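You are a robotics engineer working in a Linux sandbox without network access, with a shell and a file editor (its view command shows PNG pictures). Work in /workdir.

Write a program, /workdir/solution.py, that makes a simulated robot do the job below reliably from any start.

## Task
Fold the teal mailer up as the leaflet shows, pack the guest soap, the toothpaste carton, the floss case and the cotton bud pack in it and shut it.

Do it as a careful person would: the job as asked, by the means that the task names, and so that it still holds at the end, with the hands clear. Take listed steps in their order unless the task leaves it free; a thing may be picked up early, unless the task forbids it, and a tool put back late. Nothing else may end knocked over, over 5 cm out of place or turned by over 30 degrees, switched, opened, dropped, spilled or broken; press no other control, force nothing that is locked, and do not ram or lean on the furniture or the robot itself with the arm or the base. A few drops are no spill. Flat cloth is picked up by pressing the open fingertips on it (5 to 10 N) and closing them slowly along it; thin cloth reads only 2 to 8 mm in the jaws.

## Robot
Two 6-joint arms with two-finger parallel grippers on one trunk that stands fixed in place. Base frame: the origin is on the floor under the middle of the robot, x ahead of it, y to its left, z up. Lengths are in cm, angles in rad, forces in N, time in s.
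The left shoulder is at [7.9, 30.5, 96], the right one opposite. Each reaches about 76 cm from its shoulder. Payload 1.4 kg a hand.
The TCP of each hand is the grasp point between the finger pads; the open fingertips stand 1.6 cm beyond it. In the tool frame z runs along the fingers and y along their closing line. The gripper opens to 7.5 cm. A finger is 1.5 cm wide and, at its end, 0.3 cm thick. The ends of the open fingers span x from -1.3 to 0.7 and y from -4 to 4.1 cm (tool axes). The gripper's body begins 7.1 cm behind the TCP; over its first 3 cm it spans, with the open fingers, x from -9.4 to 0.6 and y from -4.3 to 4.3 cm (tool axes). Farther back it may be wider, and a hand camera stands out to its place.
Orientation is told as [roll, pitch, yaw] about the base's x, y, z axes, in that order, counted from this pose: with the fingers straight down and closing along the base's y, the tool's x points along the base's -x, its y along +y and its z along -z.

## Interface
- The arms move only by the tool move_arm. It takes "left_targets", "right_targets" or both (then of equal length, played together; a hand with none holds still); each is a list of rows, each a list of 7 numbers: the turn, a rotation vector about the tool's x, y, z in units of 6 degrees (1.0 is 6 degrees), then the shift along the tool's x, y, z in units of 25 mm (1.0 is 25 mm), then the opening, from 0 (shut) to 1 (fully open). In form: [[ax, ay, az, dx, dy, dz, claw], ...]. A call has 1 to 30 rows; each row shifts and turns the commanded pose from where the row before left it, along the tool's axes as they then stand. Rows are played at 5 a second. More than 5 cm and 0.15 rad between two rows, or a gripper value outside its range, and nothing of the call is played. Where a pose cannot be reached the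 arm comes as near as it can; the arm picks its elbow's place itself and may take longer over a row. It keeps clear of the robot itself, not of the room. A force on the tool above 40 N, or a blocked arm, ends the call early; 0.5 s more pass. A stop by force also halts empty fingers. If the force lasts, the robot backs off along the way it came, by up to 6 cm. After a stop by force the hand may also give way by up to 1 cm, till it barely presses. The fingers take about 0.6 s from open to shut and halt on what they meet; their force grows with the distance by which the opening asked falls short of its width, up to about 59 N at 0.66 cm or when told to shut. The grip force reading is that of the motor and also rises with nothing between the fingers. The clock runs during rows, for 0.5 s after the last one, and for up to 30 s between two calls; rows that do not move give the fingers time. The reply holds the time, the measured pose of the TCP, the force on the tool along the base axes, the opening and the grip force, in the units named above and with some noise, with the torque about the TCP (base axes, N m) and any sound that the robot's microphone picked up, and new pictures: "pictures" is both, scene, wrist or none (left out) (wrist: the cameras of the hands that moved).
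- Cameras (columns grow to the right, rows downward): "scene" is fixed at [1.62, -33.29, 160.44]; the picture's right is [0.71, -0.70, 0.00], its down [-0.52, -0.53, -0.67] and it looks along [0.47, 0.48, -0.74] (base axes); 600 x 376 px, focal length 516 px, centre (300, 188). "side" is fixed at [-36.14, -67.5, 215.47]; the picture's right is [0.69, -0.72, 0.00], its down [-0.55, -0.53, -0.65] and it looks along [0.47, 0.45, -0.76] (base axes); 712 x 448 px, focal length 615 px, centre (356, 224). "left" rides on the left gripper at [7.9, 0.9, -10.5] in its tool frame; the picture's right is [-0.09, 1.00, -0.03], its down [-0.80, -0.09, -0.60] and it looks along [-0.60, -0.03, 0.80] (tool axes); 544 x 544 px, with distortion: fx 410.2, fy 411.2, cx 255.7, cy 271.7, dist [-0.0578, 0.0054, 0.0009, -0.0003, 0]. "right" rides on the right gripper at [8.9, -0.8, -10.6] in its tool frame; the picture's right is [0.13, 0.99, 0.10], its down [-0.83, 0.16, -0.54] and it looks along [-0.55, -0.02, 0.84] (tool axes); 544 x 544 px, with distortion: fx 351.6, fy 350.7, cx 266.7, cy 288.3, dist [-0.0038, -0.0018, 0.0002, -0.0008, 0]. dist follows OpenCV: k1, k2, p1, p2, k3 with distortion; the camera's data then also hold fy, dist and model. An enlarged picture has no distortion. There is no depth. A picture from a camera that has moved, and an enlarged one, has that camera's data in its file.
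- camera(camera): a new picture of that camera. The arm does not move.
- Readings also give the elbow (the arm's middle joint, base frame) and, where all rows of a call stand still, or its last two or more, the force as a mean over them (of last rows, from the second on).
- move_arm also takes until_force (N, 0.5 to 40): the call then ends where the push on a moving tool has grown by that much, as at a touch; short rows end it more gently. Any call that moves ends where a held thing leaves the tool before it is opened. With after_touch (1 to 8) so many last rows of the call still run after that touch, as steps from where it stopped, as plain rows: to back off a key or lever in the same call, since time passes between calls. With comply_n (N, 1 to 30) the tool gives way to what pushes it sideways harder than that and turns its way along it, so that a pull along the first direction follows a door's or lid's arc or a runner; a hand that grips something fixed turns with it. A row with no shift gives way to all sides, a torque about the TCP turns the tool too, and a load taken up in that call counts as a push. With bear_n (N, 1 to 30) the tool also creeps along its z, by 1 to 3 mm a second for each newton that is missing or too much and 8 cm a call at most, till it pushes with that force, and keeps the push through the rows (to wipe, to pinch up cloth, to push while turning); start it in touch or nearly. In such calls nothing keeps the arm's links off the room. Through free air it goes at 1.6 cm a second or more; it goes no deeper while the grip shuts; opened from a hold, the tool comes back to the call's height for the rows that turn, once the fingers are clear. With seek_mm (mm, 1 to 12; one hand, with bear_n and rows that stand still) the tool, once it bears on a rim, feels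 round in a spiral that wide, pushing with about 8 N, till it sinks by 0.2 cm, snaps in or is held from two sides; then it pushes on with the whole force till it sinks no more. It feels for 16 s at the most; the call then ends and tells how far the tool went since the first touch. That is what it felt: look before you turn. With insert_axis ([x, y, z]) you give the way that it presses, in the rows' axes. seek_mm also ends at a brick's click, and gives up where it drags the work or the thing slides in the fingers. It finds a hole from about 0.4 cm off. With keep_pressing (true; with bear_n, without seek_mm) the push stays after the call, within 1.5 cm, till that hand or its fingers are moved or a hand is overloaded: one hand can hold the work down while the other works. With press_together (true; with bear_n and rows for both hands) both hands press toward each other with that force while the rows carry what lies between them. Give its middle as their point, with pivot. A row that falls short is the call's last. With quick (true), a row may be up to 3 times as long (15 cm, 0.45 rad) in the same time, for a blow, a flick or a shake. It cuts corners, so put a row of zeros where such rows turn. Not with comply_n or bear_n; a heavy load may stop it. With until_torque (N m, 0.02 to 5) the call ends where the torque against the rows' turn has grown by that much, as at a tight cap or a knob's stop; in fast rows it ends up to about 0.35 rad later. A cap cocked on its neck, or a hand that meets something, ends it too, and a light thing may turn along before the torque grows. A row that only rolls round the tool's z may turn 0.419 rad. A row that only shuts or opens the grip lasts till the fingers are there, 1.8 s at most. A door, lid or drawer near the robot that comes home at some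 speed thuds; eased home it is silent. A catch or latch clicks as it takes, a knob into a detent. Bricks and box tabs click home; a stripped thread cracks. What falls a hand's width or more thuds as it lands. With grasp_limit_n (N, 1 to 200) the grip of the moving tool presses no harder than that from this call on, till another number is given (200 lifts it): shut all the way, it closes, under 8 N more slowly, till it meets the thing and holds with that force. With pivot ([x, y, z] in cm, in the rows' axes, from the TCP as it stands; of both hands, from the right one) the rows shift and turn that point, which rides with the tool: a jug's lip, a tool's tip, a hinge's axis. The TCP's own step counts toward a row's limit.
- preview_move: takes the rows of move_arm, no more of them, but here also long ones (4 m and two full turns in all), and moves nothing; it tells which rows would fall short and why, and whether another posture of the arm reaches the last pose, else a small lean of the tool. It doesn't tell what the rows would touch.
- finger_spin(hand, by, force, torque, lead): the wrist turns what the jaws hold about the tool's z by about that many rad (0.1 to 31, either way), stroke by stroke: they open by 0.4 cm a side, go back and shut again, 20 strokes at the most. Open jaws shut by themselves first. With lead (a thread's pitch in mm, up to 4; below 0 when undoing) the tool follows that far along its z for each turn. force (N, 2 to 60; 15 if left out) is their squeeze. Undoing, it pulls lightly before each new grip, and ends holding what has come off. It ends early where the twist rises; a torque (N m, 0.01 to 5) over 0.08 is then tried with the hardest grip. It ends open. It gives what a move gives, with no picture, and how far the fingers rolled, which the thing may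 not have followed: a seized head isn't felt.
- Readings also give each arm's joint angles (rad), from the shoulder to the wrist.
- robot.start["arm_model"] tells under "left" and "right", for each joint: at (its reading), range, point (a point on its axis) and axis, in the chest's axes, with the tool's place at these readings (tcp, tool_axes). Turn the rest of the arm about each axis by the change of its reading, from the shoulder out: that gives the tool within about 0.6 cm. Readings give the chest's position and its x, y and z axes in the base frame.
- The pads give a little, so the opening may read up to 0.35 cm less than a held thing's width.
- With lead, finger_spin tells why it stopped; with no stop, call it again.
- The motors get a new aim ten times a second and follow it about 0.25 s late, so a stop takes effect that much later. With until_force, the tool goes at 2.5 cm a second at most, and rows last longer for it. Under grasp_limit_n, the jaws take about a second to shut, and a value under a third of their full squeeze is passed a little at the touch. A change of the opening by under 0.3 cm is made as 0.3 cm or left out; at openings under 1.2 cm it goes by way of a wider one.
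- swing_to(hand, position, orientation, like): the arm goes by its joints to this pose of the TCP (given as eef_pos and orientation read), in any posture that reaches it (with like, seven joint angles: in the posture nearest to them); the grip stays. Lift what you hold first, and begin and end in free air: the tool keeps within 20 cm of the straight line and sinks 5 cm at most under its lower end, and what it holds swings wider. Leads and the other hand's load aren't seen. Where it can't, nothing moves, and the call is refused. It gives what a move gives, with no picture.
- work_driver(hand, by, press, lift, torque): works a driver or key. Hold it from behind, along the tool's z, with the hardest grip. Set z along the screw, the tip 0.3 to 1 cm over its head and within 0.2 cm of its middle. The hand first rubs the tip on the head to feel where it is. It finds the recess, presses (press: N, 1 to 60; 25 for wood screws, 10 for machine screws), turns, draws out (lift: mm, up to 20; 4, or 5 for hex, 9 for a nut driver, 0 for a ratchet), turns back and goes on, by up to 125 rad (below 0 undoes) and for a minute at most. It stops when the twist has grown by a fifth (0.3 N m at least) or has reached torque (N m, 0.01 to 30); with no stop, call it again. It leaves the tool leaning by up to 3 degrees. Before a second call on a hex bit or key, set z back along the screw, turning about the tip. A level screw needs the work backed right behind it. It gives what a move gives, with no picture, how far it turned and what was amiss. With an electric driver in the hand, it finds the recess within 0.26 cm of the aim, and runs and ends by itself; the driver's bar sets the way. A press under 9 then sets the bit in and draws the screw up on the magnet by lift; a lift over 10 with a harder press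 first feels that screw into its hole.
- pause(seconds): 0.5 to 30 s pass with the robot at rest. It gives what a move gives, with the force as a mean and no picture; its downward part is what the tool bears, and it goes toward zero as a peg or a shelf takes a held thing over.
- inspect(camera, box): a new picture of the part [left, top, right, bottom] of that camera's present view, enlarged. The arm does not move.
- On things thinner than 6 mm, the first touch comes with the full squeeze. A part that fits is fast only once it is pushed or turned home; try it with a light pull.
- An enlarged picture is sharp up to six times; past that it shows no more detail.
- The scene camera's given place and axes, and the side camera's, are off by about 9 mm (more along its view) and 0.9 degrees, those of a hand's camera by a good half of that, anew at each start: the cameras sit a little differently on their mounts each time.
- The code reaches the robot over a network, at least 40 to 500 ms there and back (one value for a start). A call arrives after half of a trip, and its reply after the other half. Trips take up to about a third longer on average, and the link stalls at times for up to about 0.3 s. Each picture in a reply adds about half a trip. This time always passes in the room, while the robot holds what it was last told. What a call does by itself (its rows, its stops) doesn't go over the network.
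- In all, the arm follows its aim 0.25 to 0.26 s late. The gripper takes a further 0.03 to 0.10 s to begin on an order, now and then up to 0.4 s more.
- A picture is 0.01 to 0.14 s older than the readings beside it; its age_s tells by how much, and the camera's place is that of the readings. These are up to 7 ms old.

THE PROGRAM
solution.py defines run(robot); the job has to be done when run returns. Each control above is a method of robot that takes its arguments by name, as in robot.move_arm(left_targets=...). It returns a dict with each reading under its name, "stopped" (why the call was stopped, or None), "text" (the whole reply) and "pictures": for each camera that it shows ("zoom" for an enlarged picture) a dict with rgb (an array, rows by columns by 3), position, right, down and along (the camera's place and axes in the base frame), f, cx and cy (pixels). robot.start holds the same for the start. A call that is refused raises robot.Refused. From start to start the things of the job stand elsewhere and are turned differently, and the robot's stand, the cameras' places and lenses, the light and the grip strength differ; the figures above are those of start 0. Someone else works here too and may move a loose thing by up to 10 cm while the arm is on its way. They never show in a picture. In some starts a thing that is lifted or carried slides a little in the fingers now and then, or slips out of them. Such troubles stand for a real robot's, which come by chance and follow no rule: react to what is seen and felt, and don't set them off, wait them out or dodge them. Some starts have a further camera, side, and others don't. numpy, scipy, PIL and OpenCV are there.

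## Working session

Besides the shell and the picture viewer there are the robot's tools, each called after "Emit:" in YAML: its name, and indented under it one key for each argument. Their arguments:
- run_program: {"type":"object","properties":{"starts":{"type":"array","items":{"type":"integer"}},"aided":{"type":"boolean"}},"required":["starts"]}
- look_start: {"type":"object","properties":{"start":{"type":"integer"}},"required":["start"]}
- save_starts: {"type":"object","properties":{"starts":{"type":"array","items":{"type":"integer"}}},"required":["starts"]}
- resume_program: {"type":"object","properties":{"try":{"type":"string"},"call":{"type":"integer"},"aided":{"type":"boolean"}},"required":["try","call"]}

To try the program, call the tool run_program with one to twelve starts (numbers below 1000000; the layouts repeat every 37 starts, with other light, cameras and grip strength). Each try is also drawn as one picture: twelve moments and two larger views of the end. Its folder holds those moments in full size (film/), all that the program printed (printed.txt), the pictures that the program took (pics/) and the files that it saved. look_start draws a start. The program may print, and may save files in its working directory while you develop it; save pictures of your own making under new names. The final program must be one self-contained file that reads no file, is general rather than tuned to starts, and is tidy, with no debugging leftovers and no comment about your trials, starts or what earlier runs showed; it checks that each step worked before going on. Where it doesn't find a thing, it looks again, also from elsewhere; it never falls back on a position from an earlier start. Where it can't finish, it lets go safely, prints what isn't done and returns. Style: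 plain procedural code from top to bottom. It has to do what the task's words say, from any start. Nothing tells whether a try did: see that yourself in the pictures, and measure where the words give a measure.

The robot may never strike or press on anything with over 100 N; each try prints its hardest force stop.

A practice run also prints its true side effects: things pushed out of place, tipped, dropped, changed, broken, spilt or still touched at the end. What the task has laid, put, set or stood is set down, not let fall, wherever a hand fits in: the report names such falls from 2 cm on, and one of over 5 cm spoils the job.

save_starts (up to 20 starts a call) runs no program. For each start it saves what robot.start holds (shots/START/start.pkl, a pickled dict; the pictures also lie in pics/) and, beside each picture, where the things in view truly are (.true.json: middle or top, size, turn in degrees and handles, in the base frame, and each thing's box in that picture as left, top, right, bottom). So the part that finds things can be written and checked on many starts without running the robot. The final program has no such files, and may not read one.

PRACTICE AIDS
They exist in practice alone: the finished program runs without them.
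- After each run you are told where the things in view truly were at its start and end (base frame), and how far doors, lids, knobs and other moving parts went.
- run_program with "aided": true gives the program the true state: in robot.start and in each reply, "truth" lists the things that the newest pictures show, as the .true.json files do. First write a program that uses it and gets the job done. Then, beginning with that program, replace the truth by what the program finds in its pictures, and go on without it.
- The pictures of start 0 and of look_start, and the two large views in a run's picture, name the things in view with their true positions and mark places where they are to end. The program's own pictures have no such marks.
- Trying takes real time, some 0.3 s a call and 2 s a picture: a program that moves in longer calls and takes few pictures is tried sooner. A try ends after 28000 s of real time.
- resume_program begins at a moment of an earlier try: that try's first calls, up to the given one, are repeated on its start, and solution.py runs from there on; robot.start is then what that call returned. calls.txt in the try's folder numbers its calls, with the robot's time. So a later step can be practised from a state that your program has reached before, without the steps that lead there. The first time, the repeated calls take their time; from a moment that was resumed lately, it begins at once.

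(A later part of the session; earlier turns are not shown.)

```bash
cd /workdir; ls; wc -l src/*.py dev/lib.py dev/off.py; cat mk.py; ls runs | tail -20
```

```text
dev
m.png
m2.png
mk.py
mk.sh
mont.py
mosaic.npy
pics
runs
shots
solution.py
src
start0
  108 src/10_geom.py
  115 src/20_arm.py
  110 src/30_move.py
   72 src/40_see.py
   69 src/50_model.py
  116 src/55_room.py
  238 src/60_calib.py
  151 src/70_touch.py
   98 src/80_walls.py
   95 src/82_sides.py
   84 src/90_dev.py
   24 dev/lib.py
   44 dev/off.py
 1324 total
#!/usr/bin/env python3
"""mk.py exp.py [run_dir tag]: build a dev solution.py"""
import sys,glob,pickle,base64
src=''.join(open(f).read() for f in sorted(glob.glob('/workdir/src/[0-8]*.py')))+open('/workdir/src/90_dev.py').read()
res=None
if len(sys.argv)>2:
    d=glob.glob(f'/workdir/runs/{sys.argv[2]}*')[0]
    n,b=pickle.load(open(d+'/snaps.pkl','rb'))[sys.argv[3]]; res=(n,base64.b64encode(b).decode()); print('resume',d.split('/')[-1],n)
src+=f'RESUME = {res!r}\n'+open('/workdir/dev/lib.py').read()+open('/workdir/dev/'+sys.argv[1]).read()
compile(src,'solution.py','exec'); open('/workdir/solution.py','w').write(src)
044_start12
045_start12
046_start12
047_start12
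048_start12
049_start12
050_start12
051_start12
052_start12
053_start12
054_start12
055_start12
056_start12
057_start12
058_start12
059_start12
060_start12
061_start12
062_start12
063_start12
```

```bash
cd /workdir; cat src/10_geom.py src/20_arm.py
```

```text
import math
import re
from types import SimpleNamespace

import cv2
import numpy as np
from scipy.ndimage import map_coordinates
from scipy.optimize import least_squares
from scipy.spatial.transform import Rotation

HANDS = ("left", "right")
UP = np.array([0.0, 0.0, 1.0])
S = SimpleNamespace()  # all that the program knows about the robot and the job


class Failed(Exception):
    """A step could not be done."""


# ---------------------------------------------------------------- geometry

def unit(v):
    v = np.asarray(v, float)
    return v / (np.linalg.norm(v) + 1e-12)


def cross(a, b):
    return np.array([a[1] * b[2] - a[2] * b[1], a[2] * b[0] - a[0] * b[2], a[0] * b[1] - a[1] * b[0]])


def rot(v):
    """Rotation matrix of a rotation vector."""
    a = math.sqrt(v[0] * v[0] + v[1] * v[1] + v[2] * v[2])
    if a < 1e-12:
        return np.eye(3)
    x, y, z, c, s = v[0] / a, v[1] / a, v[2] / a, math.cos(a), math.sin(a)
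    t = 1 - c
    return np.array([[c + x * x * t, x * y * t - z * s, x * z * t + y * s],
                     [x * y * t + z * s, c + y * y * t, y * z * t - x * s],
                     [x * z * t - y * s, y * z * t + x * s, c + z * z * t]])


def turn(axis, degrees):
    return rot(unit(axis) * math.radians(degrees))


def rotvec(R):
    v = np.array([R[2, 1] - R[1, 2], R[0, 2] - R[2, 0], R[1, 0] - R[0, 1]]) / 2
    s, c = math.sqrt(v @ v), (R[0, 0] + R[1, 1] + R[2, 2] - 1) / 2
    if c < -0.9:
        return Rotation.from_matrix(R).as_rotvec()
    return v * (math.atan2(s, c) / s) if s > 1e-9 else v


def pose(R=None, p=(0, 0, 0)):
    T = np.eye(4)
    if R is not None:
        T[:3, :3] = R
    T[:3, 3] = p
    return T


def inv(T):
    return pose(T[:3, :3].T, -T[:3, :3].T @ T[:3, 3])


def apply(T, X):
    return np.asarray(X, float) @ T[:3, :3].T + T[:3, 3]


def nudge(x):
    """Pose of a shift x[:3] and a rotation vector x[3:]."""
    return pose(rot(x[3:6]), x[:3])


def offset(T):
    return np.concatenate([T[:3, 3], rotvec(T[:3, :3])])


def shifted(T, d):
    return pose(T[:3, :3], T[:3, 3] + np.asarray(d, float))


def blend(A, B, t):
    return pose(A[:3, :3] @ rot(t * rotvec(A[:3, :3].T @ B[:3, :3])), A[:3, 3] + t * (B[:3, 3] - A[:3, 3]))


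def upright(x, y, z, yaw):
    return pose(turn(UP, yaw), (x, y, z))


def yaw_of(T):
    return math.degrees(math.atan2(T[1, 0], T[0, 0]))


def wrap(degrees):
    return (degrees + 180) % 360 - 180


def heading(degrees):
    return np.array([math.cos(math.radians(degrees)), math.sin(math.radians(degrees)), 0.0])


def orthonormal(R):
    u, _, vt = np.linalg.svd(R)
    return u @ vt


# ---------------------------------------------------------------- arm model

JOINTS = [0, 1, 3, 4, 5, 6]
TOOL_DOWN = np.diag([-1.0, 1.0, -1.0])
TIP = np.array([-0.08, 0.0, 1.6])  # middle of the shut fingers' end, tool frame
STIFFNESS = np.array([80.0, 80.0, 80.0, 10.0, 10.0, 10.0])  # of the joints, N m a radian
LINK_MASSES = (1.5, 1.0, 0.45, 0.4, 0.7)
# Errors of an arm: its mount (6), its joints' zeros (6), their sag under load (4), its camera's seat (6).
ERROR_MEAN = np.r_[np.zeros(12), np.radians([0.04, 0.04, 0.2, 0.1]), np.zeros(6)]
ERROR_SPREAD = np.r_[1.5, 1.0, 1.0, np.radians([0.5, 0.6, 0.3, 0.7, 0.8, 0.8, 3.5, 2.0, 2.5, 0.04, 0.06, 0.15, 0.2]),
                     0.4, 0.4, 0.8, np.radians([0.4, 0.4, 0.4])]


def new_arm(start, hand):
    model = start["arm_model"][hand]
    chest = pose(orthonormal(np.array(start["chest axes"]).T), start["chest position"])
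    arm = SimpleNamespace(
        at=np.array(model["at"])[JOINTS], limits=np.array(model["range"])[JOINTS],
        points=apply(chest, np.array(model["point"])[JOINTS]),
        axes=np.array([unit(chest[:3, :3] @ a) for a in np.array(model["axis"])[JOINTS]]),
        tool=chest @ pose(orthonormal(np.array(model["tool_axes"]).T), model["tcp"]),
        error=ERROR_MEAN.copy(), aim=read_pose(start, hand), grip=min(1.0, start[hand + "_gripper_width"] / 7.5),
        side=1 if hand == "left" else -1, views=[], tips=None, lens=None, seat=None)
    arm.aim_joints = np.array(start[hand + "_joint angles"])[JOINTS]
    return arm


def read_pose(reply, hand):
    return pose(Rotation.from_euler("xyz", reply[hand + "_orientation"]).as_matrix() @ TOOL_DOWN, reply[hand + "_eef_pos"])


def chain(arm, q):
    """Tool pose, joint axes and joint places at the joint angles q."""
    R, p, axes, points = np.eye(3), np.zeros(3), [], []
    for axis, point, angle in zip(arm.axes, arm.points, q - arm.at):
        axes.append(R @ axis)
        points.append(R @ point + p)
        R = R @ rot(axis * angle)
        p = points[-1] - R @ point
    return pose(R, p) @ arm.tool, np.array(axes), np.array(points)


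def gravity_load(arm, q):
    T, axes, points = chain(arm, q)
    centres = [(points[1] + points[2]) / 2, (points[2] + points[3]) / 2, points[4], points[5], apply(T, (-4.4, 0, -9))]
    load = np.zeros(4)
    for j in range(1, 5):
        lever = sum(m * (c - points[j]) for m, c in zip(LINK_MASSES[j - 1:], centres[j - 1:]))
        load[j - 1] = 0.0981 * (axes[j][1] * lever[0] - axes[j][0] * lever[1])
    return load


def mount(arm, error):
    return pose(p=arm.points[0]) @ nudge(error[:6]) @ pose(p=-arm.points[0])


def joint_slip(error, load):
    return error[6:12] + np.r_[0, error[12:16] * load, 0]


def true_pose(arm, q, error=None, load=None):
    """Where the tool really is when the motors read q."""
    error = arm.error if error is None else error
    load = gravity_load(arm, q) if load is None else load
    return mount(arm, error) @ chain(arm, q + joint_slip(error, load))[0]


def solve_chain(arm, target, q, rounds=40):
    """Joint angles for a tool pose of the ideal arm, and what is left of the distance."""
    weight, miss = np.array([1, 1, 1, 20, 20, 20.0]), 1e9
    for _ in range(rounds):
        T, axes, points = chain(arm, q)
        e = np.concatenate([target[:3, 3] - T[:3, 3], rotvec(target[:3, :3] @ T[:3, :3].T)]) * weight
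        before, miss = miss, math.sqrt(e @ e)
        if miss < 2e-3 or abs(before - miss) < 1e-4:
            break
        J = np.vstack([np.cross(axes, T[:3, 3] - points).T, axes.T]) * weight[:, None]
        step = np.linalg.solve(J.T @ J + 0.3 * np.eye(6), J.T @ e)
        q = np.clip(q + step * min(1, 0.4 / (np.abs(step).max() + 1e-9)), arm.limits[:, 0] - 0.15, arm.limits[:, 1] + 0.15)
    return q, miss


def solve(arm, target, q):
    """Motor angles that bring the tool truly to the target, and their room to the joints' ends (below 0: out of reach)."""
    real, miss = solve_chain(arm, inv(mount(arm, arm.error)) @ target, q + arm.error[6:12])
    q = real - joint_slip(arm.error, gravity_load(arm, real))
    room = min((q - arm.limits[:, 0]).min(), (arm.limits[:, 1] - q).min(), q[2] - 0.42)
    return q, room if miss < 0.02 else min(room, 0) - miss


def bearing_on(hand, target, force, point=TIP):
    """The pose to aim at so that a point of the tool, held up at the target, pushes with a force."""
    arm = S.arm[hand]
    q = solve(arm, target, arm.aim_joints)[0]
    T, axes, points = chain(arm, q)
    return true_pose(arm, q + np.cross(axes, apply(T, point) - points) @ np.asarray(force, float) / 100 / STIFFNESS)


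def motor_angles(hand):
    """The joints' readings, sharpened by the steadier reading of the tool's pose."""
    return solve_chain(S.arm[hand], read_pose(S.reply, hand), np.array(S.reply[hand + "_joint angles"])[JOINTS])[0]


def where(hand):
    return true_pose(S.arm[hand], motor_angles(hand))


def aimed(hand):
    return true_pose(S.arm[hand], S.arm[hand].aim_joints)


def width(hand):
    return S.reply[hand + "_gripper_width"]
```

```bash
cd /workdir; cat src/30_move.py
```

```text
# ---------------------------------------------------------------- motion

def call(name, **arguments):
    reply = getattr(S.robot, name)(**arguments)
    if "left_eef_pos" in reply:
        S.reply, S.balls = reply, {}
    S.clicks += str(reply.get("heard")).count("click")
    return reply


def resync():
    """After a stop the robot aims where it is."""
    for hand, arm in S.arm.items():
        arm.aim, arm.aim_joints = read_pose(S.reply, hand), motor_angles(hand)


def play(tracks, **options):
    """Play lists of (motor angles, opening), one for each moving hand."""
    while any(tracks.values()):
        count, rows = min(30, max(len(track) for track in tracks.values())), {}
        for hand, track in tracks.items():
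            arm, rows[hand + "_targets"] = S.arm[hand], []
            for i in range(count):
                q, grip = track[i] if i < len(track) else (arm.aim_joints, arm.grip)
                T = chain(arm, q)[0]
                step = offset(inv(arm.aim) @ T)
                rows[hand + "_targets"].append([*map(float, step[3:] / math.radians(6)), *map(float, step[:3] / 2.5), float(grip)])
                arm.aim, arm.aim_joints, arm.grip = T, q, grip
        reply = call("move_arm", pictures="none", **rows, **options)
        trouble = reply["stopped"] or next((str(reply[key]) for key in reply if "reach" in key), None)
        if not trouble:
            tracks = {hand: track[count:] for hand, track in tracks.items()}
            continue
        row = re.search(r"row (\d+)", trouble)
        done = int(row[1]) if row else count
        tracks = {hand: tracks.get(hand, [])[done:] or [(arm.aim_joints, arm.grip)] for hand, arm in S.arm.items()}
        resync()
        if S.held or "left the tool" not in trouble:
            raise Failed("a move was cut short: " + trouble)
        tracks = {hand: [(q, track[0][1]) for q in joint_track(S.arm[hand], S.arm[hand].aim_joints, track[0][0])] + track[1:]
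                  for hand, track in tracks.items()}


def steps_between(A, B, pace):
    d = offset(inv(A) @ B)
    return max(1, math.ceil(max(np.linalg.norm(d[:3]) / pace, np.linalg.norm(d[3:]) / min(0.11, 0.09 * pace)) - 1e-6))


def follow(paths, pace=2.5, grips=None, rest=0, **options):
    """Move the hands through lists of true tool poses at pace cm a row. grips holds an opening, or one for each pose."""
    grips = grips or {}
    tracks = {hand: [] for hand in paths}
    last = {hand: (aimed(hand), S.arm[hand].aim_joints) for hand in paths}
    for k in range(max(len(path) for path in paths.values())):
        goals = {hand: path[min(k, len(path) - 1)] for hand, path in paths.items()}
        count = max(steps_between(last[hand][0], goal, pace) for hand, goal in goals.items())
        for hand, goal in goals.items():
            begin, q = last[hand]
            openings = np.atleast_1d(grips.get(hand, S.arm[hand].grip))
            for i in range(count):
                q, room = solve(S.arm[hand], blend(begin, goal, (i + 1) / count), q)
                if room < 0:
                    raise Failed(f"the {hand} hand cannot reach {np.round(goal[:3, 3], 1)}")
                tracks[hand].append((q, np.interp(k - 1 + (i + 1) / count, range(len(openings)), openings)))
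            last[hand] = goal, q
    play({hand: track + track[-1:] * rest for hand, track in tracks.items()}, **options)


def go(hand, *path, grip=None, **options):
    follow({hand: path}, grips=None if grip is None else {hand: grip}, **options)


def set_grip(hand, opening, **options):
    play({hand: [(S.arm[hand].aim_joints, opening)] * 2}, **options)


def joint_track(arm, begin, end, pace=3.0):
    """Motor angles on the straight way through joint space, in steps that a row can take."""
    count = 1
    while True:
        track = [begin + (end - begin) * i / count for i in range(count + 1)]
        poses = [chain(arm, q)[0] for q in track]
        need = max(steps_between(a, b, pace) for a, b in zip(poses, poses[1:]))
        if need == 1:
            return track[1:]
        count = count * need if count == 1 else count + max(1, count // 6)


def swing(goals, grips=None, rest=0):
    """Move the hands through joint space to motor angles."""
    play({hand: [(q, (grips or {}).get(hand, S.arm[hand].grip))
                 for q in joint_track(S.arm[hand], S.arm[hand].aim_joints, goal) + [goal] * rest]
          for hand, goal in goals.items()})


def posture(hand, target):
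    """Motor angles for a true tool pose, found from a plain posture, and their room."""
    arm = S.arm[hand]
    bearing = math.atan2(target[1, 3] - arm.points[0][1], target[0, 3] - arm.points[0][0])
    roll = math.radians(wrap(math.degrees(math.atan2(-target[0, 1], target[1, 1]) - bearing)))
    return solve(arm, target, np.array([-arm.side * bearing, 0.6, 1.5, 0.8, 1.57, arm.side * roll]))


def tool(tip, facing, lean=0.0, toward=0.0, point=TIP):
    """Tool pose with a point of it at tip. Upright, its camera would look toward the heading facing;
    the fingers then lean by some degrees so that they point toward another heading."""
    R = turn(cross(heading(toward), UP), lean) @ turn(UP, facing) @ TOOL_DOWN
    return pose(R, np.asarray(tip, float) - R @ point)
```

```bash
cd /workdir; cat src/40_see.py src/50_model.py src/55_room.py
```

```text
# ---------------------------------------------------------------- cameras

def camera_pose(picture):
    return pose(orthonormal(np.array([picture["right"], picture["down"], picture["along"]]).T), picture["position"])


def project(lens, camera, X):
    c = (np.asarray(X, float) - camera[:3, 3]) @ camera[:3, :3]
    z = np.maximum(c[..., 2], 0.5)
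    x, y = c[..., 0] / z, c[..., 1] / z
    if lens.get("dist") is not None:
        k1, k2, p1, p2, k3 = lens["dist"]
        r2 = np.minimum(x * x + y * y, 2.0)
        d = 1 + r2 * (k1 + r2 * (k2 + r2 * k3))
        x, y = x * d + 2 * p1 * x * y + p2 * (r2 + 2 * x * x), y * d + p1 * (r2 + 2 * y * y) + 2 * p2 * x * y
    return np.stack([lens["f"] * x + lens["cx"] - 0.5, lens.get("fy", lens["f"]) * y + lens["cy"] - 0.5], -1)


def hand_hulls(opening):
    """Corner points of the convex pieces of a gripper, in its tool frame."""
    cuts = [(1.6, -0.7, 0.22), (-1.0, -3.1, 0.65), (-3.5, -5.5, 1.55), (-5.3, -9.4, 2.3), (-6.6, -9.4, 2.3)]
    hulls = [[(x, s * (opening / 2 + y), z) for z, back, thick in pair for x in (back, 0.6) for y in (0, thick)]
             for s in (1, -1) for pair in zip(cuts, cuts[1:])]
    hulls.append([(x, y, z) for x in (-9.4, 0.7) for y in (-4.4, 4.4) for z in (-6.2, -9.5)])
    return [np.array(hull, float) for hull in hulls]


def cover(lens, camera, hulls, grow):
    """Mask of what some convex pieces cover in a picture."""
    mask = np.zeros(lens["rgb"].shape[:2], np.uint8)
    for hull in hulls:
        if ((hull - camera[:3, 3]) @ camera[:3, 2]).max() > 1:
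            cv2.fillConvexPoly(mask, cv2.convexHull(np.clip(project(lens, camera, hull), -9999, 9999).astype(np.int32)), 1)
    return cv2.dilate(mask, np.ones((2 * grow + 1, 2 * grow + 1), np.uint8)) > 0


def smooth(rgb, sigma):
    return cv2.GaussianBlur(rgb.astype(np.float32), (0, 0), sigma)


def teal_mask(rgb):
    r, g, b = cv2.split(smooth(rgb, 1.0))
    return (g - r > 0.17 * (g + r) + 2) & (b < 1.35 * g) & (b > 0.6 * g)


def sample(image, uv, outside=0.0):
    return map_coordinates(image, [uv[..., 1], uv[..., 0]], order=1, cval=outside)


def find_steps(image, uv, normals, reach):
    """Places near uv where the image falls most steeply along the normals, and by how much."""
    t = np.arange(-reach - 1, reach + 1.01, 0.5)
    values = sample(image, uv[:, None] + t[None, :, None] * normals[:, None], np.nan)
    fall, t = np.nan_to_num(values[:, :-4] - values[:, 4:]), t[2:-2]
    best = np.argmax(fall * (1 - 0.3 * (t / reach) ** 2), 1)
    i, k = np.clip(best, 1, len(t) - 2), np.arange(len(uv))
    a, b, c = fall[k, i - 1], fall[k, i], fall[k, i + 1]
    shift = t[i] + 0.25 * np.clip((a - c) / np.minimum(a - 2 * b + c, -1e-6), -2, 2)
    return uv + shift[:, None] * normals, np.where(best == i, b, 0)


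def edge_normals(lens, camera, X, along, outward):
    uv = project(lens, camera, X)
    tangent = project(lens, camera, X + 0.05 * along) - uv
    normals = np.c_[tangent[:, 1], -tangent[:, 0]] / (np.linalg.norm(tangent, axis=1)[:, None] + 1e-9)
    return uv, normals * np.sign(np.sum(normals * (project(lens, camera, X + 0.05 * outward) - uv), 1))[:, None]


def hidden(mask, uv):
    return sample(mask.astype(np.float32), uv, 1.0) > 0.01


# ---------------------------------------------------------------- the mailer
# Its frame lies in the middle of the floor panel: x to its right, y to its back, z up.

HALF = 0.15  # half the board's thickness


def mirrored(points):
    return points + [(-x, y) for x, y in points[::-1]]


def cut_panels():
    """For each panel: its parent, a point of its crease, the way it extends from there, and its outline when flat."""
    panels = {
        "floor": (None, (0, 0), (0, 1), mirrored([(10.33, -5.9), (10.33, 5.9)])),
        "front": ("floor", (0, -5.9), (0, -1), mirrored([(0.55, -11.05), (0.95, -11.45), (1.1, -12.0), (10.12, -12.0), (10.12, -5.9)])),
        "back": ("floor", (0, 5.9), (0, 1), mirrored([(10.12, 5.9), (10.12, 12.0)])),
        "lid": ("back", (0, 12.0), (0, 1), mirrored([(9.34, 12.0), (9.34, 23.53)])),
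        "flap": ("lid", (0, 23.45), (0, 1), mirrored([(8.82, 23.45), (8.82, 26.8), (8.65, 27.64), (8.18, 28.36), (7.46, 28.83), (6.62, 29.0)]))}
    ear = [(9.98, 6.23), (15.17, 6.23), (15.59, 6.64), (15.59, 10.24), (13.1, 11.62), (9.98, 11.85)]
    wing = [(9.2, 12.28), (9.95, 12.38), (11.0, 12.86), (12.0, 13.68), (12.85, 14.65), (13.7, 15.85), (14.49, 17.17), (14.49, 21.0), (9.2, 22.9)]
    for side, s in (("right ", 1), ("left ", -1)):
        for name, parent, crease, outline in (
                ("front ear", "front", 9.98, [(x, -y) for x, y in ear]), ("back ear", "back", 9.98, ear),
                ("outer", "floor", 10.33, [(10.33, -6.04), (16.58, -6.04), (16.58, 6.04), (10.33, 6.04)]),
                ("rim", side + "outer", 16.42, [(16.42, -5.66), (17.1, -5.64), (17.1, 5.64), (16.42, 5.66)]),
                ("inner", side + "rim", 17.1, [(17.1, -5.64), (23.16, -5.34), (23.16, 5.34), (17.1, 5.64)]),
                ("wing", "lid", 9.2, wing)):
            panels[side + name] = (parent, (s * crease, 0), (s, 0), [(s * x, y) for x, y in outline])
    return {name: SimpleNamespace(parent=parent, crease=np.array([*crease, 0.0]), way=np.array([*way, 0.0]), outline=np.array(outline, float))
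            for name, (parent, crease, way, outline) in panels.items()}


PANELS = cut_panels()


def panel_poses(box, angles):
    """For each panel, the pose that takes its flat coordinates to the base frame."""
    poses = {}
    for name, panel in PANELS.items():
        R = turn(cross(panel.way, UP), angles.get(name, 0.0))
        poses[name] = poses[panel.parent] @ pose(R, panel.crease - R @ panel.crease) if panel.parent else box
    return poses


def border(outline, gap=0.5):
    """Points along an outline, with the outward direction at each."""
    sign = np.sign(np.sum(outline[:, 0] * np.roll(outline[:, 1], -1) - outline[:, 1] * np.roll(outline[:, 0], -1)))
    points, normals = [], []
    for a, b in zip(outline, np.roll(outline, -1, 0)):
        count = max(1, int(np.linalg.norm(b - a) / gap))
        points += [(*(a + (i + 0.5) / count * (b - a)), 0.0) for i in range(count)]
        normals += [sign * unit([b[1] - a[1], a[0] - b[0], 0])] * count
    return np.array(points), np.array(normals)


def within(outline, point):
    return cv2.pointPolygonTest(outline.astype(np.float32), (float(point[0]), float(point[1])), False) >= 0


def blank_border():
    points, normals = map(np.concatenate, zip(*[border(panel.outline) for panel in PANELS.values()]))
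    free = np.array([not any(within(panel.outline, p) for panel in PANELS.values()) for p in points + 0.6 * normals])
    tab = (np.abs(points[:, 0]) > 23) & (np.abs(np.abs(points[:, 1]) - 3.1) < 1.4)
    return points[free & ~tab] + HALF * UP, normals[free & ~tab]


BLANK, BLANK_OUT = blank_border()


# ---------------------------------------------------------------- keeping clear

FINGER_CUTS = [(1.6, -0.7, 0.22), (-1.0, -3.1, 0.65), (-3.5, -5.5, 1.55), (-5.3, -9.4, 2.3)]  # z, back edge, thickness
BODY_BALLS = np.array([(x, y, -8.0, 1.5) for x in (-8.1, -4.4, -0.7) for y in (-3.1, 0, 3.1)] + [(-4.4, 0, z, 3.1) for z in (-11, -14, -17)]
                      + [(x, 0, -12.6, 0.8) for x in (0, 2, 4, 6)] + [(9.0, 0, -11.8, 2.0)])
WRIST_BALLS = np.array([(3.5, 0, 0, 3.2), (7.0, 0, 0, 3.5), (6.5, 0, -2.5, 2.9), (0.5, 1.2, -5.5, 3.6), (0.5, -1.2, -5.5, 3.6)])


def finger_balls():
    z = np.array([1.45, 0.7, -0.2, -1.2, -2.4, -3.7, -5.2])
    back, thick = (np.interp(-z, [-cut[0] for cut in FINGER_CUTS], [cut[i] for cut in FINGER_CUTS]) for i in (1, 2))
    return np.array([(x, t / 2, h, t / 2) for h, b, t in zip(z, back, thick)
                     for x in np.linspace(b + t / 2, 0.55 - t / 2, 2 + int(-b / 2))])


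FINGER_BALLS = finger_balls()


def arm_balls(hand, q, opening):
    """Balls (x, y, z, radius) that fill an arm; those of the fingers come first."""
    arm = S.arm[hand]
    T, axes, points = chain(arm, q + arm.error[6:12])
    finger = FINGER_BALLS + (0, 3.75 * opening, 0, 0)
    gripper = np.vstack([finger, finger * (1, -1, 1, 1), BODY_BALLS])
    wrist, out = apply(T, (-4.4, 0, -16.6)), axes[4] * arm.side
    down = unit(wrist - points[3] - out * (out @ (wrist - points[3])))
    links = [(*(a + t * (b - a)), 3.8) for a, b in ((points[3], points[2]), (points[2], points[1])) for t in np.linspace(0, 1, 6)]
    balls = np.vstack([np.c_[apply(T, gripper[:, :3]), gripper[:, 3]],
                       np.c_[WRIST_BALLS[:, :3] @ np.array([out, cross(down, out), down]) + wrist, WRIST_BALLS[:, 3]], links])
    balls[:, :3] = apply(mount(arm, arm.error), balls[:, :3])
    return balls


def panel_gaps(balls, poses):
    """For each panel, how far the nearest of some balls is from it."""
    gaps = {}
    for name, T in poses.items():
        p, outline = (balls[:, :3] - T[:3, 3]) @ T[:3, :3], PANELS[name].outline
        beside = np.maximum(0, np.maximum(outline.min(0) - p[:, :2], p[:, :2] - outline.max(0)))
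        gaps[name] = (np.sqrt((beside ** 2).sum(1) + p[:, 2] ** 2) - balls[:, 3]).min() - HALF
    return gaps


def ball_gap(a, b):
    return (np.linalg.norm(a[:, None, :3] - b[None, :, :3], axis=2) - a[:, None, 3] - b[None, :, 3]).min()


def other(hand):
    return HANDS[hand == "left"]


def standing_balls(hand):
    """The balls of an arm where it is, and where it is aimed."""
    if hand not in S.balls:
        S.balls[hand] = np.vstack([arm_balls(hand, q, S.arm[hand].grip) for q in (motor_angles(hand), S.arm[hand].aim_joints)])
    return S.balls[hand]


def body_gap(balls):
    """How far some balls are from the plate that the arms stand on, and from the arms' feet."""
    x, y, z, radius = balls.T
    plate = np.array([x - 16.4, np.abs(y) - 43, z - 85.8])
    foot = np.sqrt((x - 6) ** 2 + (np.abs(y) - 30.5) ** 2 + np.maximum(z - 101, 0) ** 2) - 6.5
    return (np.minimum(np.linalg.norm(np.maximum(plate, 0), axis=0) + np.minimum(plate.max(0), 0), foot) - radius).min()


def gaps(hand, q, opening):
    """How far an arm is from the mailer, the other arm, the things on the table, the leaflet and the robot's body."""
    balls = arm_balls(hand, q, opening)
    near = balls[:-6]
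    return np.array([min(panel_gaps(near, panel_poses(S.box, S.angles)).values()),
                     ball_gap(balls, standing_balls(other(hand))),
                     (near[:, 2] - near[:, 3]).min() - S.table - 2.5,
                     (np.maximum(62 - near[:, 0], near[:, 2] - S.table - 34) - near[:, 3]).min(),
                     body_gap(near)])


def free_way(hand, begin, end, opening, need):
    count = 2 + int(np.abs((end - begin) * (45, 45, 35, 25, 20, 13)).max() / 2.5)
    return all((gaps(hand, begin + (end - begin) * t, opening) >= need).all()
               for t in sorted(np.linspace(0, 1, count + 1)[1:-1], key=lambda t: abs(t - 0.5)))


def travel(hand, goal, grip=None, rest=0):
    """Move a hand to motor angles on a way that is clear of everything."""
    arm, rng = S.arm[hand], np.random.default_rng(0)
    begin, opening = arm.aim_joints, arm.grip if grip is None else grip
    wide = max(opening, arm.grip)
    need = np.minimum(2.0, np.minimum(gaps(hand, begin, wide), gaps(hand, goal, wide)) - 0.3)
    ways = [[goal]]
    for spread in np.repeat([0.15, 0.3, 0.5], 40):
        lifted = [np.clip(q + rng.normal((-0.4 * spread, -spread, 0, 0, 0, 0), spread), *(arm.limits + (0.05, -0.05)).T) for q in (begin, goal)]
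        ways += [[(lifted[0] + lifted[1]) / 2, goal], lifted + [goal]]
    for way in ways:
        if all(q[2] > 0.45 and (gaps(hand, q, wide) >= need).all() for q in way[:-1]) and all(
                free_way(hand, a, b, wide, need) for a, b in zip([begin] + way, way)):
            track = [q for a, b in zip([begin] + way, way) for q in joint_track(arm, a, b)] + [goal] * rest
            play({hand: [(q, opening) for q in track]})
            return
    raise Failed(f"there is no clear way for the {hand} arm")


def reach(hand, target, grip=None, back=5.0):
    """Bring a hand to a pose; it comes the last centimetres along its fingers."""
    q, room = posture(hand, target @ pose(p=(0, 0, -back)))
    if room < 0:
        raise Failed(f"the {hand} hand cannot reach {np.round(target[:3, 3], 1)}")
    travel(hand, q, grip)
    go(hand, target, pace=1.5)


def withdraw(hand, back=5.0, grip=None):
    """Draw a hand back along its fingers."""
    go(hand, where(hand) @ pose(p=(0, 0, -back)), pace=1.5, grip=grip)
```

```bash
cd /workdir; cat src/60_calib.py
```

```text
# ---------------------------------------------------------------- the flat blank as a calibration target

def shift_scores(image, inside, outside, shifts):
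    return (sample(image, inside[None] + shifts[:, None]) - sample(image, outside[None] + shifts[:, None])).sum(1)


def fit_blank(picture, camera, blocked, search):
    """Pose of a camera in the flat blank's frame, refined from a guess that may be some pixels off, and its covariance."""
    r, g, _ = cv2.split(smooth(picture["rgb"], 0.7))
    teal, along = teal_mask(picture["rgb"]), np.cross(UP, BLANK_OUT)
    if (teal & ~blocked).sum() < 800:
        return None
    level = np.median((g - r)[teal])
    if search:
        vote = cv2.GaussianBlur(np.where(blocked, 0, np.where(teal, 1, -1)).astype(np.float32), (0, 0), 2)
        shifts = np.array([(a, b) for a in range(-search, search + 1, 4) for b in range(-search, search + 1, 4)])
        guesses = []
        for roll in (-6, -3, 0, 3, 6):
            rolled = camera @ pose(turn(UP, roll))
            uv, n = edge_normals(picture, rolled, BLANK[::2], along[::2], BLANK_OUT[::2])
            scores = shift_scores(vote, uv - 7 * n, uv + 7 * n, shifts)
            du, dv = shifts[scores.argmax()] / picture["f"]
            guesses.append((scores.max(), rolled @ pose(rot([dv, -du, 0]))))
        camera = max(guesses, key=lambda guess: guess[0])[1]
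    guess, prior = camera, np.diag([0.3] * 3 + [120.0] * 3)
    for reach in (16, 12, 8, 6, 4, 3, 3):
        uv, n = edge_normals(picture, camera, BLANK, along, BLANK_OUT)
        found, fall = find_steps(g - r, uv, n, reach)
        seen = ~hidden(blocked, found) & (apply(inv(camera), BLANK)[:, 2] > 3)
        k = seen & (fall > 0.2 * level)
        if k.sum() < 40:
            return None
        for _ in range(3):
            miss = np.sum((project(picture, camera, BLANK[k]) - found[k]) * n[k], 1)
            J = np.array([np.sum((project(picture, camera @ nudge(e), BLANK[k]) - found[k]) * n[k], 1) - miss
                          for e in np.eye(6) * 1e-4]).T / 1e-4
            weight = 1 / (1 + (5 * miss / reach) ** 2)
            information = J.T @ (J * weight[:, None]) + prior
            camera = camera @ nudge(-np.linalg.solve(information, J.T @ (weight * miss) + prior @ offset(inv(guess) @ camera)))
    good = (np.abs(miss) < 0.8).sum()
    if good < 40 or good < 0.55 * seen.sum():
        return None
    return camera, 0.5 * np.linalg.inv(information), good


def top_view(picture, camera, image, height, corner, size, cell):
    """An image of a camera as it lies on a level plane; x runs along the rows, y along the columns."""
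    x, y = np.meshgrid(corner[0] + cell * np.arange(size[0]), corner[1] + cell * np.arange(size[1]), indexing="ij")
    uv = project(picture, camera, np.stack([x, y, np.full_like(x, height)], -1)).astype(np.float32)
    return cv2.remap(image, uv[..., 0], uv[..., 1], cv2.INTER_LINEAR)


def search_blank(picture, camera, height):
    """Rough pose of the flat blank in a picture of a fixed camera."""
    cell, corner, half = 0.6, np.array([-20.0, -85.0]), 56
    vote = top_view(picture, camera, np.where(teal_mask(picture["rgb"]), 1, -0.6).astype(np.float32), height, corner, (230, 284), cell)
    best = -np.inf, None
    for yaw in range(0, 360, 3):
        shape = np.zeros((2 * half + 1, 2 * half + 1), np.uint8)
        for panel in PANELS.values():
            cv2.fillPoly(shape, [np.round((panel.outline @ turn(UP, yaw)[:2, :2].T)[:, ::-1] / cell + half).astype(np.int32)], 1)
        halo = cv2.dilate(shape, np.ones((9, 9), np.uint8))
        scores = cv2.matchTemplate(vote, 2.0 * shape.astype(np.float32) - halo, cv2.TM_CCORR)
        if scores.max() > best[0]:
            x, y = corner + cell * (np.array(np.unravel_index(scores.argmax(), scores.shape)) + half)
            best = scores.max(), upright(x, y, height, yaw)
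    return best[1]


def finger_edges():
    """Points on the open fingertips' outline as the hand's camera sees it, with the edges' directions."""
    points, along, outward = [], [], []
    for s in (1, -1):
        corners = np.array([(0.55, s * 4.39, -1.0), (0.55, s * 3.97, 1.6), (0.55, s * 3.75, 1.6), (-0.7, s * 3.75, 1.6), (-3.1, s * 3.75, -1.0)])
        for a, b, out, places in zip(corners, corners[1:], ((0, s, 0), (1, 0, 1), (0, -s, 0), (0, -s, 0)),
                                     (np.linspace(0.3, 0.92, 8), np.linspace(0.25, 0.65, 5), np.linspace(0.25, 0.85, 5), np.linspace(0.1, 0.6, 4))):
            points += [a + t * (b - a) for t in places]
            along += [unit(b - a)] * len(places)
            outward += [unit(out)] * len(places)
    return np.array(points), np.array(along), np.array(outward)


def find_fingertips(arm, pictures):
    """Match the open fingertips' outline, which stays dark in all of a hand's pictures."""
    gray = smooth(np.max([p["rgb"].max(2) for p in pictures], 0), 0.6)
    points, along, outward = finger_edges()
    uv, normals = edge_normals(pictures[0], arm.seat, points, along, outward)
    shifts = np.array([(a, b) for a in range(-45, 46) for b in range(-45, 46)], float)
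    dark = -np.log(np.minimum(gray, 2.2 * np.median(sample(gray, uv + (0, 70) - 12 * normals))) + 5)
    found, fall = np.zeros_like(uv), np.zeros(len(uv))
    for finger in (points[:, 1] > 0, points[:, 1] < 0):
        u, n = uv[finger], normals[finger]
        shift = shifts[shift_scores(dark, u - 2 * n, u + 2 * n, shifts).argmax()]
        found[finger], fall[finger] = find_steps(-gray, u + shift, n, 3)
    arm.tips = points[fall > 4], found[fall > 4], normals[fall > 4]


def arm_misfit(arm, error, places):
    """How badly a set of errors explains what the hand's camera saw."""
    seat = arm.seat @ nudge(error[16:])
    misfit = [(error - ERROR_MEAN) / ERROR_SPREAD]
    for view in arm.views:
        predicted = inv(places[view.place]) @ true_pose(arm, view.joints, error, view.load) @ seat
        misfit.append(view.weight @ offset(inv(view.camera) @ predicted))
    if arm.tips is not None:
        points, found, normals = arm.tips
        misfit.append(np.sum((project(arm.lens, seat, points) - found) * normals, 1))
    return np.concatenate(misfit)


def calibrate():
    """Fit both arms' errors, the table's height and each place at which the blank was seen."""
    count, size = len(S.places), len(ERROR_MEAN)
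    before = np.array([(T[0, 3], T[1, 3], yaw_of(T)) for T in S.places])

    def unpack(x):
        return [upright(a, b, x[-1], yaw) for a, b, yaw in x[2 * size:-1].reshape(count, 3)]

    def misfit(x):
        places = unpack(x)
        return np.concatenate([arm_misfit(S.arm[hand], x[i * size:(i + 1) * size], places) for i, hand in enumerate(HANDS)]
                              + [(x[2 * size:-1] - before.ravel()) / 5, [(x[-1] - S.rough_height) / 1.0]])

    x = np.concatenate([S.arm[hand].error for hand in HANDS] + [before.ravel(), [S.places[-1][2, 3]]])
    scale = np.concatenate([ERROR_SPREAD, ERROR_SPREAD, np.ones(3 * count + 1)])
    for robust in (False, True):
        x = least_squares(misfit, x, x_scale=scale, loss="soft_l1" if robust else "linear", f_scale=2.0, max_nfev=5).x
    for i, hand in enumerate(HANDS):
        S.arm[hand].error = x[i * size:(i + 1) * size]
    S.places = unpack(x)
    S.box, S.table = S.places[-1], x[-1] - HALF
    for fixed in S.fixed.values():
        if fixed.in_blank is not None:
            fixed.pose = S.places[fixed.place] @ fixed.in_blank


def hand_camera(hand):
    arm = S.arm[hand]
    return where(hand) @ arm.seat @ nudge(arm.error[16:])


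def shoot(name):
    return call("camera", camera=name)["pictures"][name]


def view_blank(hand, search):
    """Take a picture of the flat blank with a hand's camera and keep what it tells of the arm."""
    arm, picture = S.arm[hand], shoot(hand)
    blocked = cover(picture, arm.seat, hand_hulls(width(hand)), 16)
    fit = fit_blank(picture, inv(S.places[-1]) @ hand_camera(hand), blocked, search)
    if fit is not None:
        joints = motor_angles(hand)
        covariance = fit[1] + np.diag([0.06 ** 2] * 3 + [math.radians(0.12) ** 2] * 3)
        arm.views.append(SimpleNamespace(camera=fit[0], weight=np.linalg.cholesky(np.linalg.inv(covariance)).T,
                                         joints=joints, load=gravity_load(arm, joints), place=len(S.places) - 1))
    return picture


def park_joints(hand):
    side = S.arm[hand].side
    return posture(hand, tool((30, 44 * side, 97), 20 * side))[0]


def park(*hands, grip=1.0):
    swing({hand: park_joints(hand) for hand in hands}, {hand: grip for hand in hands})


def find_blank():
    """Find the flat blank in the fixed cameras, which also tells how these truly stand."""
    found = []
    for name, fixed in S.fixed.items():
        picture = shoot(name)
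        fixed.picture = picture
        guess = search_blank(picture, fixed.pose, S.rough_height)
        fit = fit_blank(picture, inv(guess) @ fixed.pose, np.zeros(picture["rgb"].shape[:2], bool), 0)
        if fit is not None:
            fixed.in_blank, fixed.place = fit[0], len(S.places)
            found.append((fit[2], guess))
    if not found:
        return False
    S.places.append(max(found, key=lambda f: f[0])[1])
    S.box = S.places[-1]
    return True


def viewing_postures(hand, count, rng):
    """Varied postures from which a hand's camera sees much of the blank."""
    arm, centre, candidates = S.arm[hand], apply(S.box, (0, 6, 0)), []
    bearing = math.degrees(math.atan2(centre[1] - arm.points[0][1], centre[0] - arm.points[0][0]))
    border_points = apply(S.box, BLANK[::4])
    for _ in range(1500):
        R = tool((0, 0, 0), bearing + rng.uniform(-95, 95), rng.uniform(0, 50), bearing + rng.uniform(-110, 110))[:3, :3]
        eye = centre + np.r_[rng.uniform(-9, 9, 2), 0] - rng.uniform(26, 46) * (R @ unit([-0.35, 0, 0.94]))
        T = pose(R, eye - R @ arm.seat[:3, 3])
        uv = project(arm.lens, T @ arm.seat, border_points)
        visible = np.mean((uv.min(1) > 10) & (uv[:, 0] < 534) & (uv[:, 1] < 290))
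        if T[2, 3] > centre[2] + 11 and 22 < T[0, 3] < 50 and T[1, 3] * arm.side > -12 and visible > 0.5:
            q, room = posture(hand, T)
            if room > 0.1:
                candidates.append(q)
                if len(candidates) >= 8 * count:
                    break
    chosen = []
    while candidates and len(chosen) < count:
        known = chosen + [view.joints for view in arm.views] or [arm.aim_joints]
        chosen.append(candidates.pop(int(np.argmax([min(np.linalg.norm((q - k) * (2, 1, 1, 1, 1, 0.6)) for k in known) for q in candidates]))))
    ordered = [arm.aim_joints]
    while chosen:
        ordered.append(chosen.pop(int(np.argmin([np.abs(q - ordered[-1]).max() for q in chosen]))))
    return ordered[1:]


def survey(count):
    """Look at the flat blank from several postures of each arm, and calibrate the arms on it."""
    rng = np.random.default_rng(len(S.places))
    for hand in HANDS:
        arm, pictures = S.arm[hand], []
        for q in viewing_postures(hand, count, rng):
            swing({hand: q}, {hand: 1.0}, rest=2)
            pictures.append(view_blank(hand, 24 if arm.tips is not None else 56))
        if arm.tips is None and pictures:
            find_fingertips(arm, pictures)
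        park(hand)
    calibrate()


def begin(robot):
    start = robot.start
    S.robot, S.reply, S.balls, S.held, S.clicks = robot, start, {}, None, 0
    S.arm = {hand: new_arm(start, hand) for hand in HANDS}
    for hand, arm in S.arm.items():
        arm.lens = start["pictures"][hand]
        arm.seat = inv(arm.aim) @ camera_pose(arm.lens)
    S.fixed = {name: SimpleNamespace(pose=camera_pose(picture), stated=camera_pose(picture), in_blank=None)
               for name, picture in start["pictures"].items() if name not in HANDS}
    S.places, S.rough_height, S.angles = [], 74.0, dict.fromkeys(PANELS, 0.0)
```

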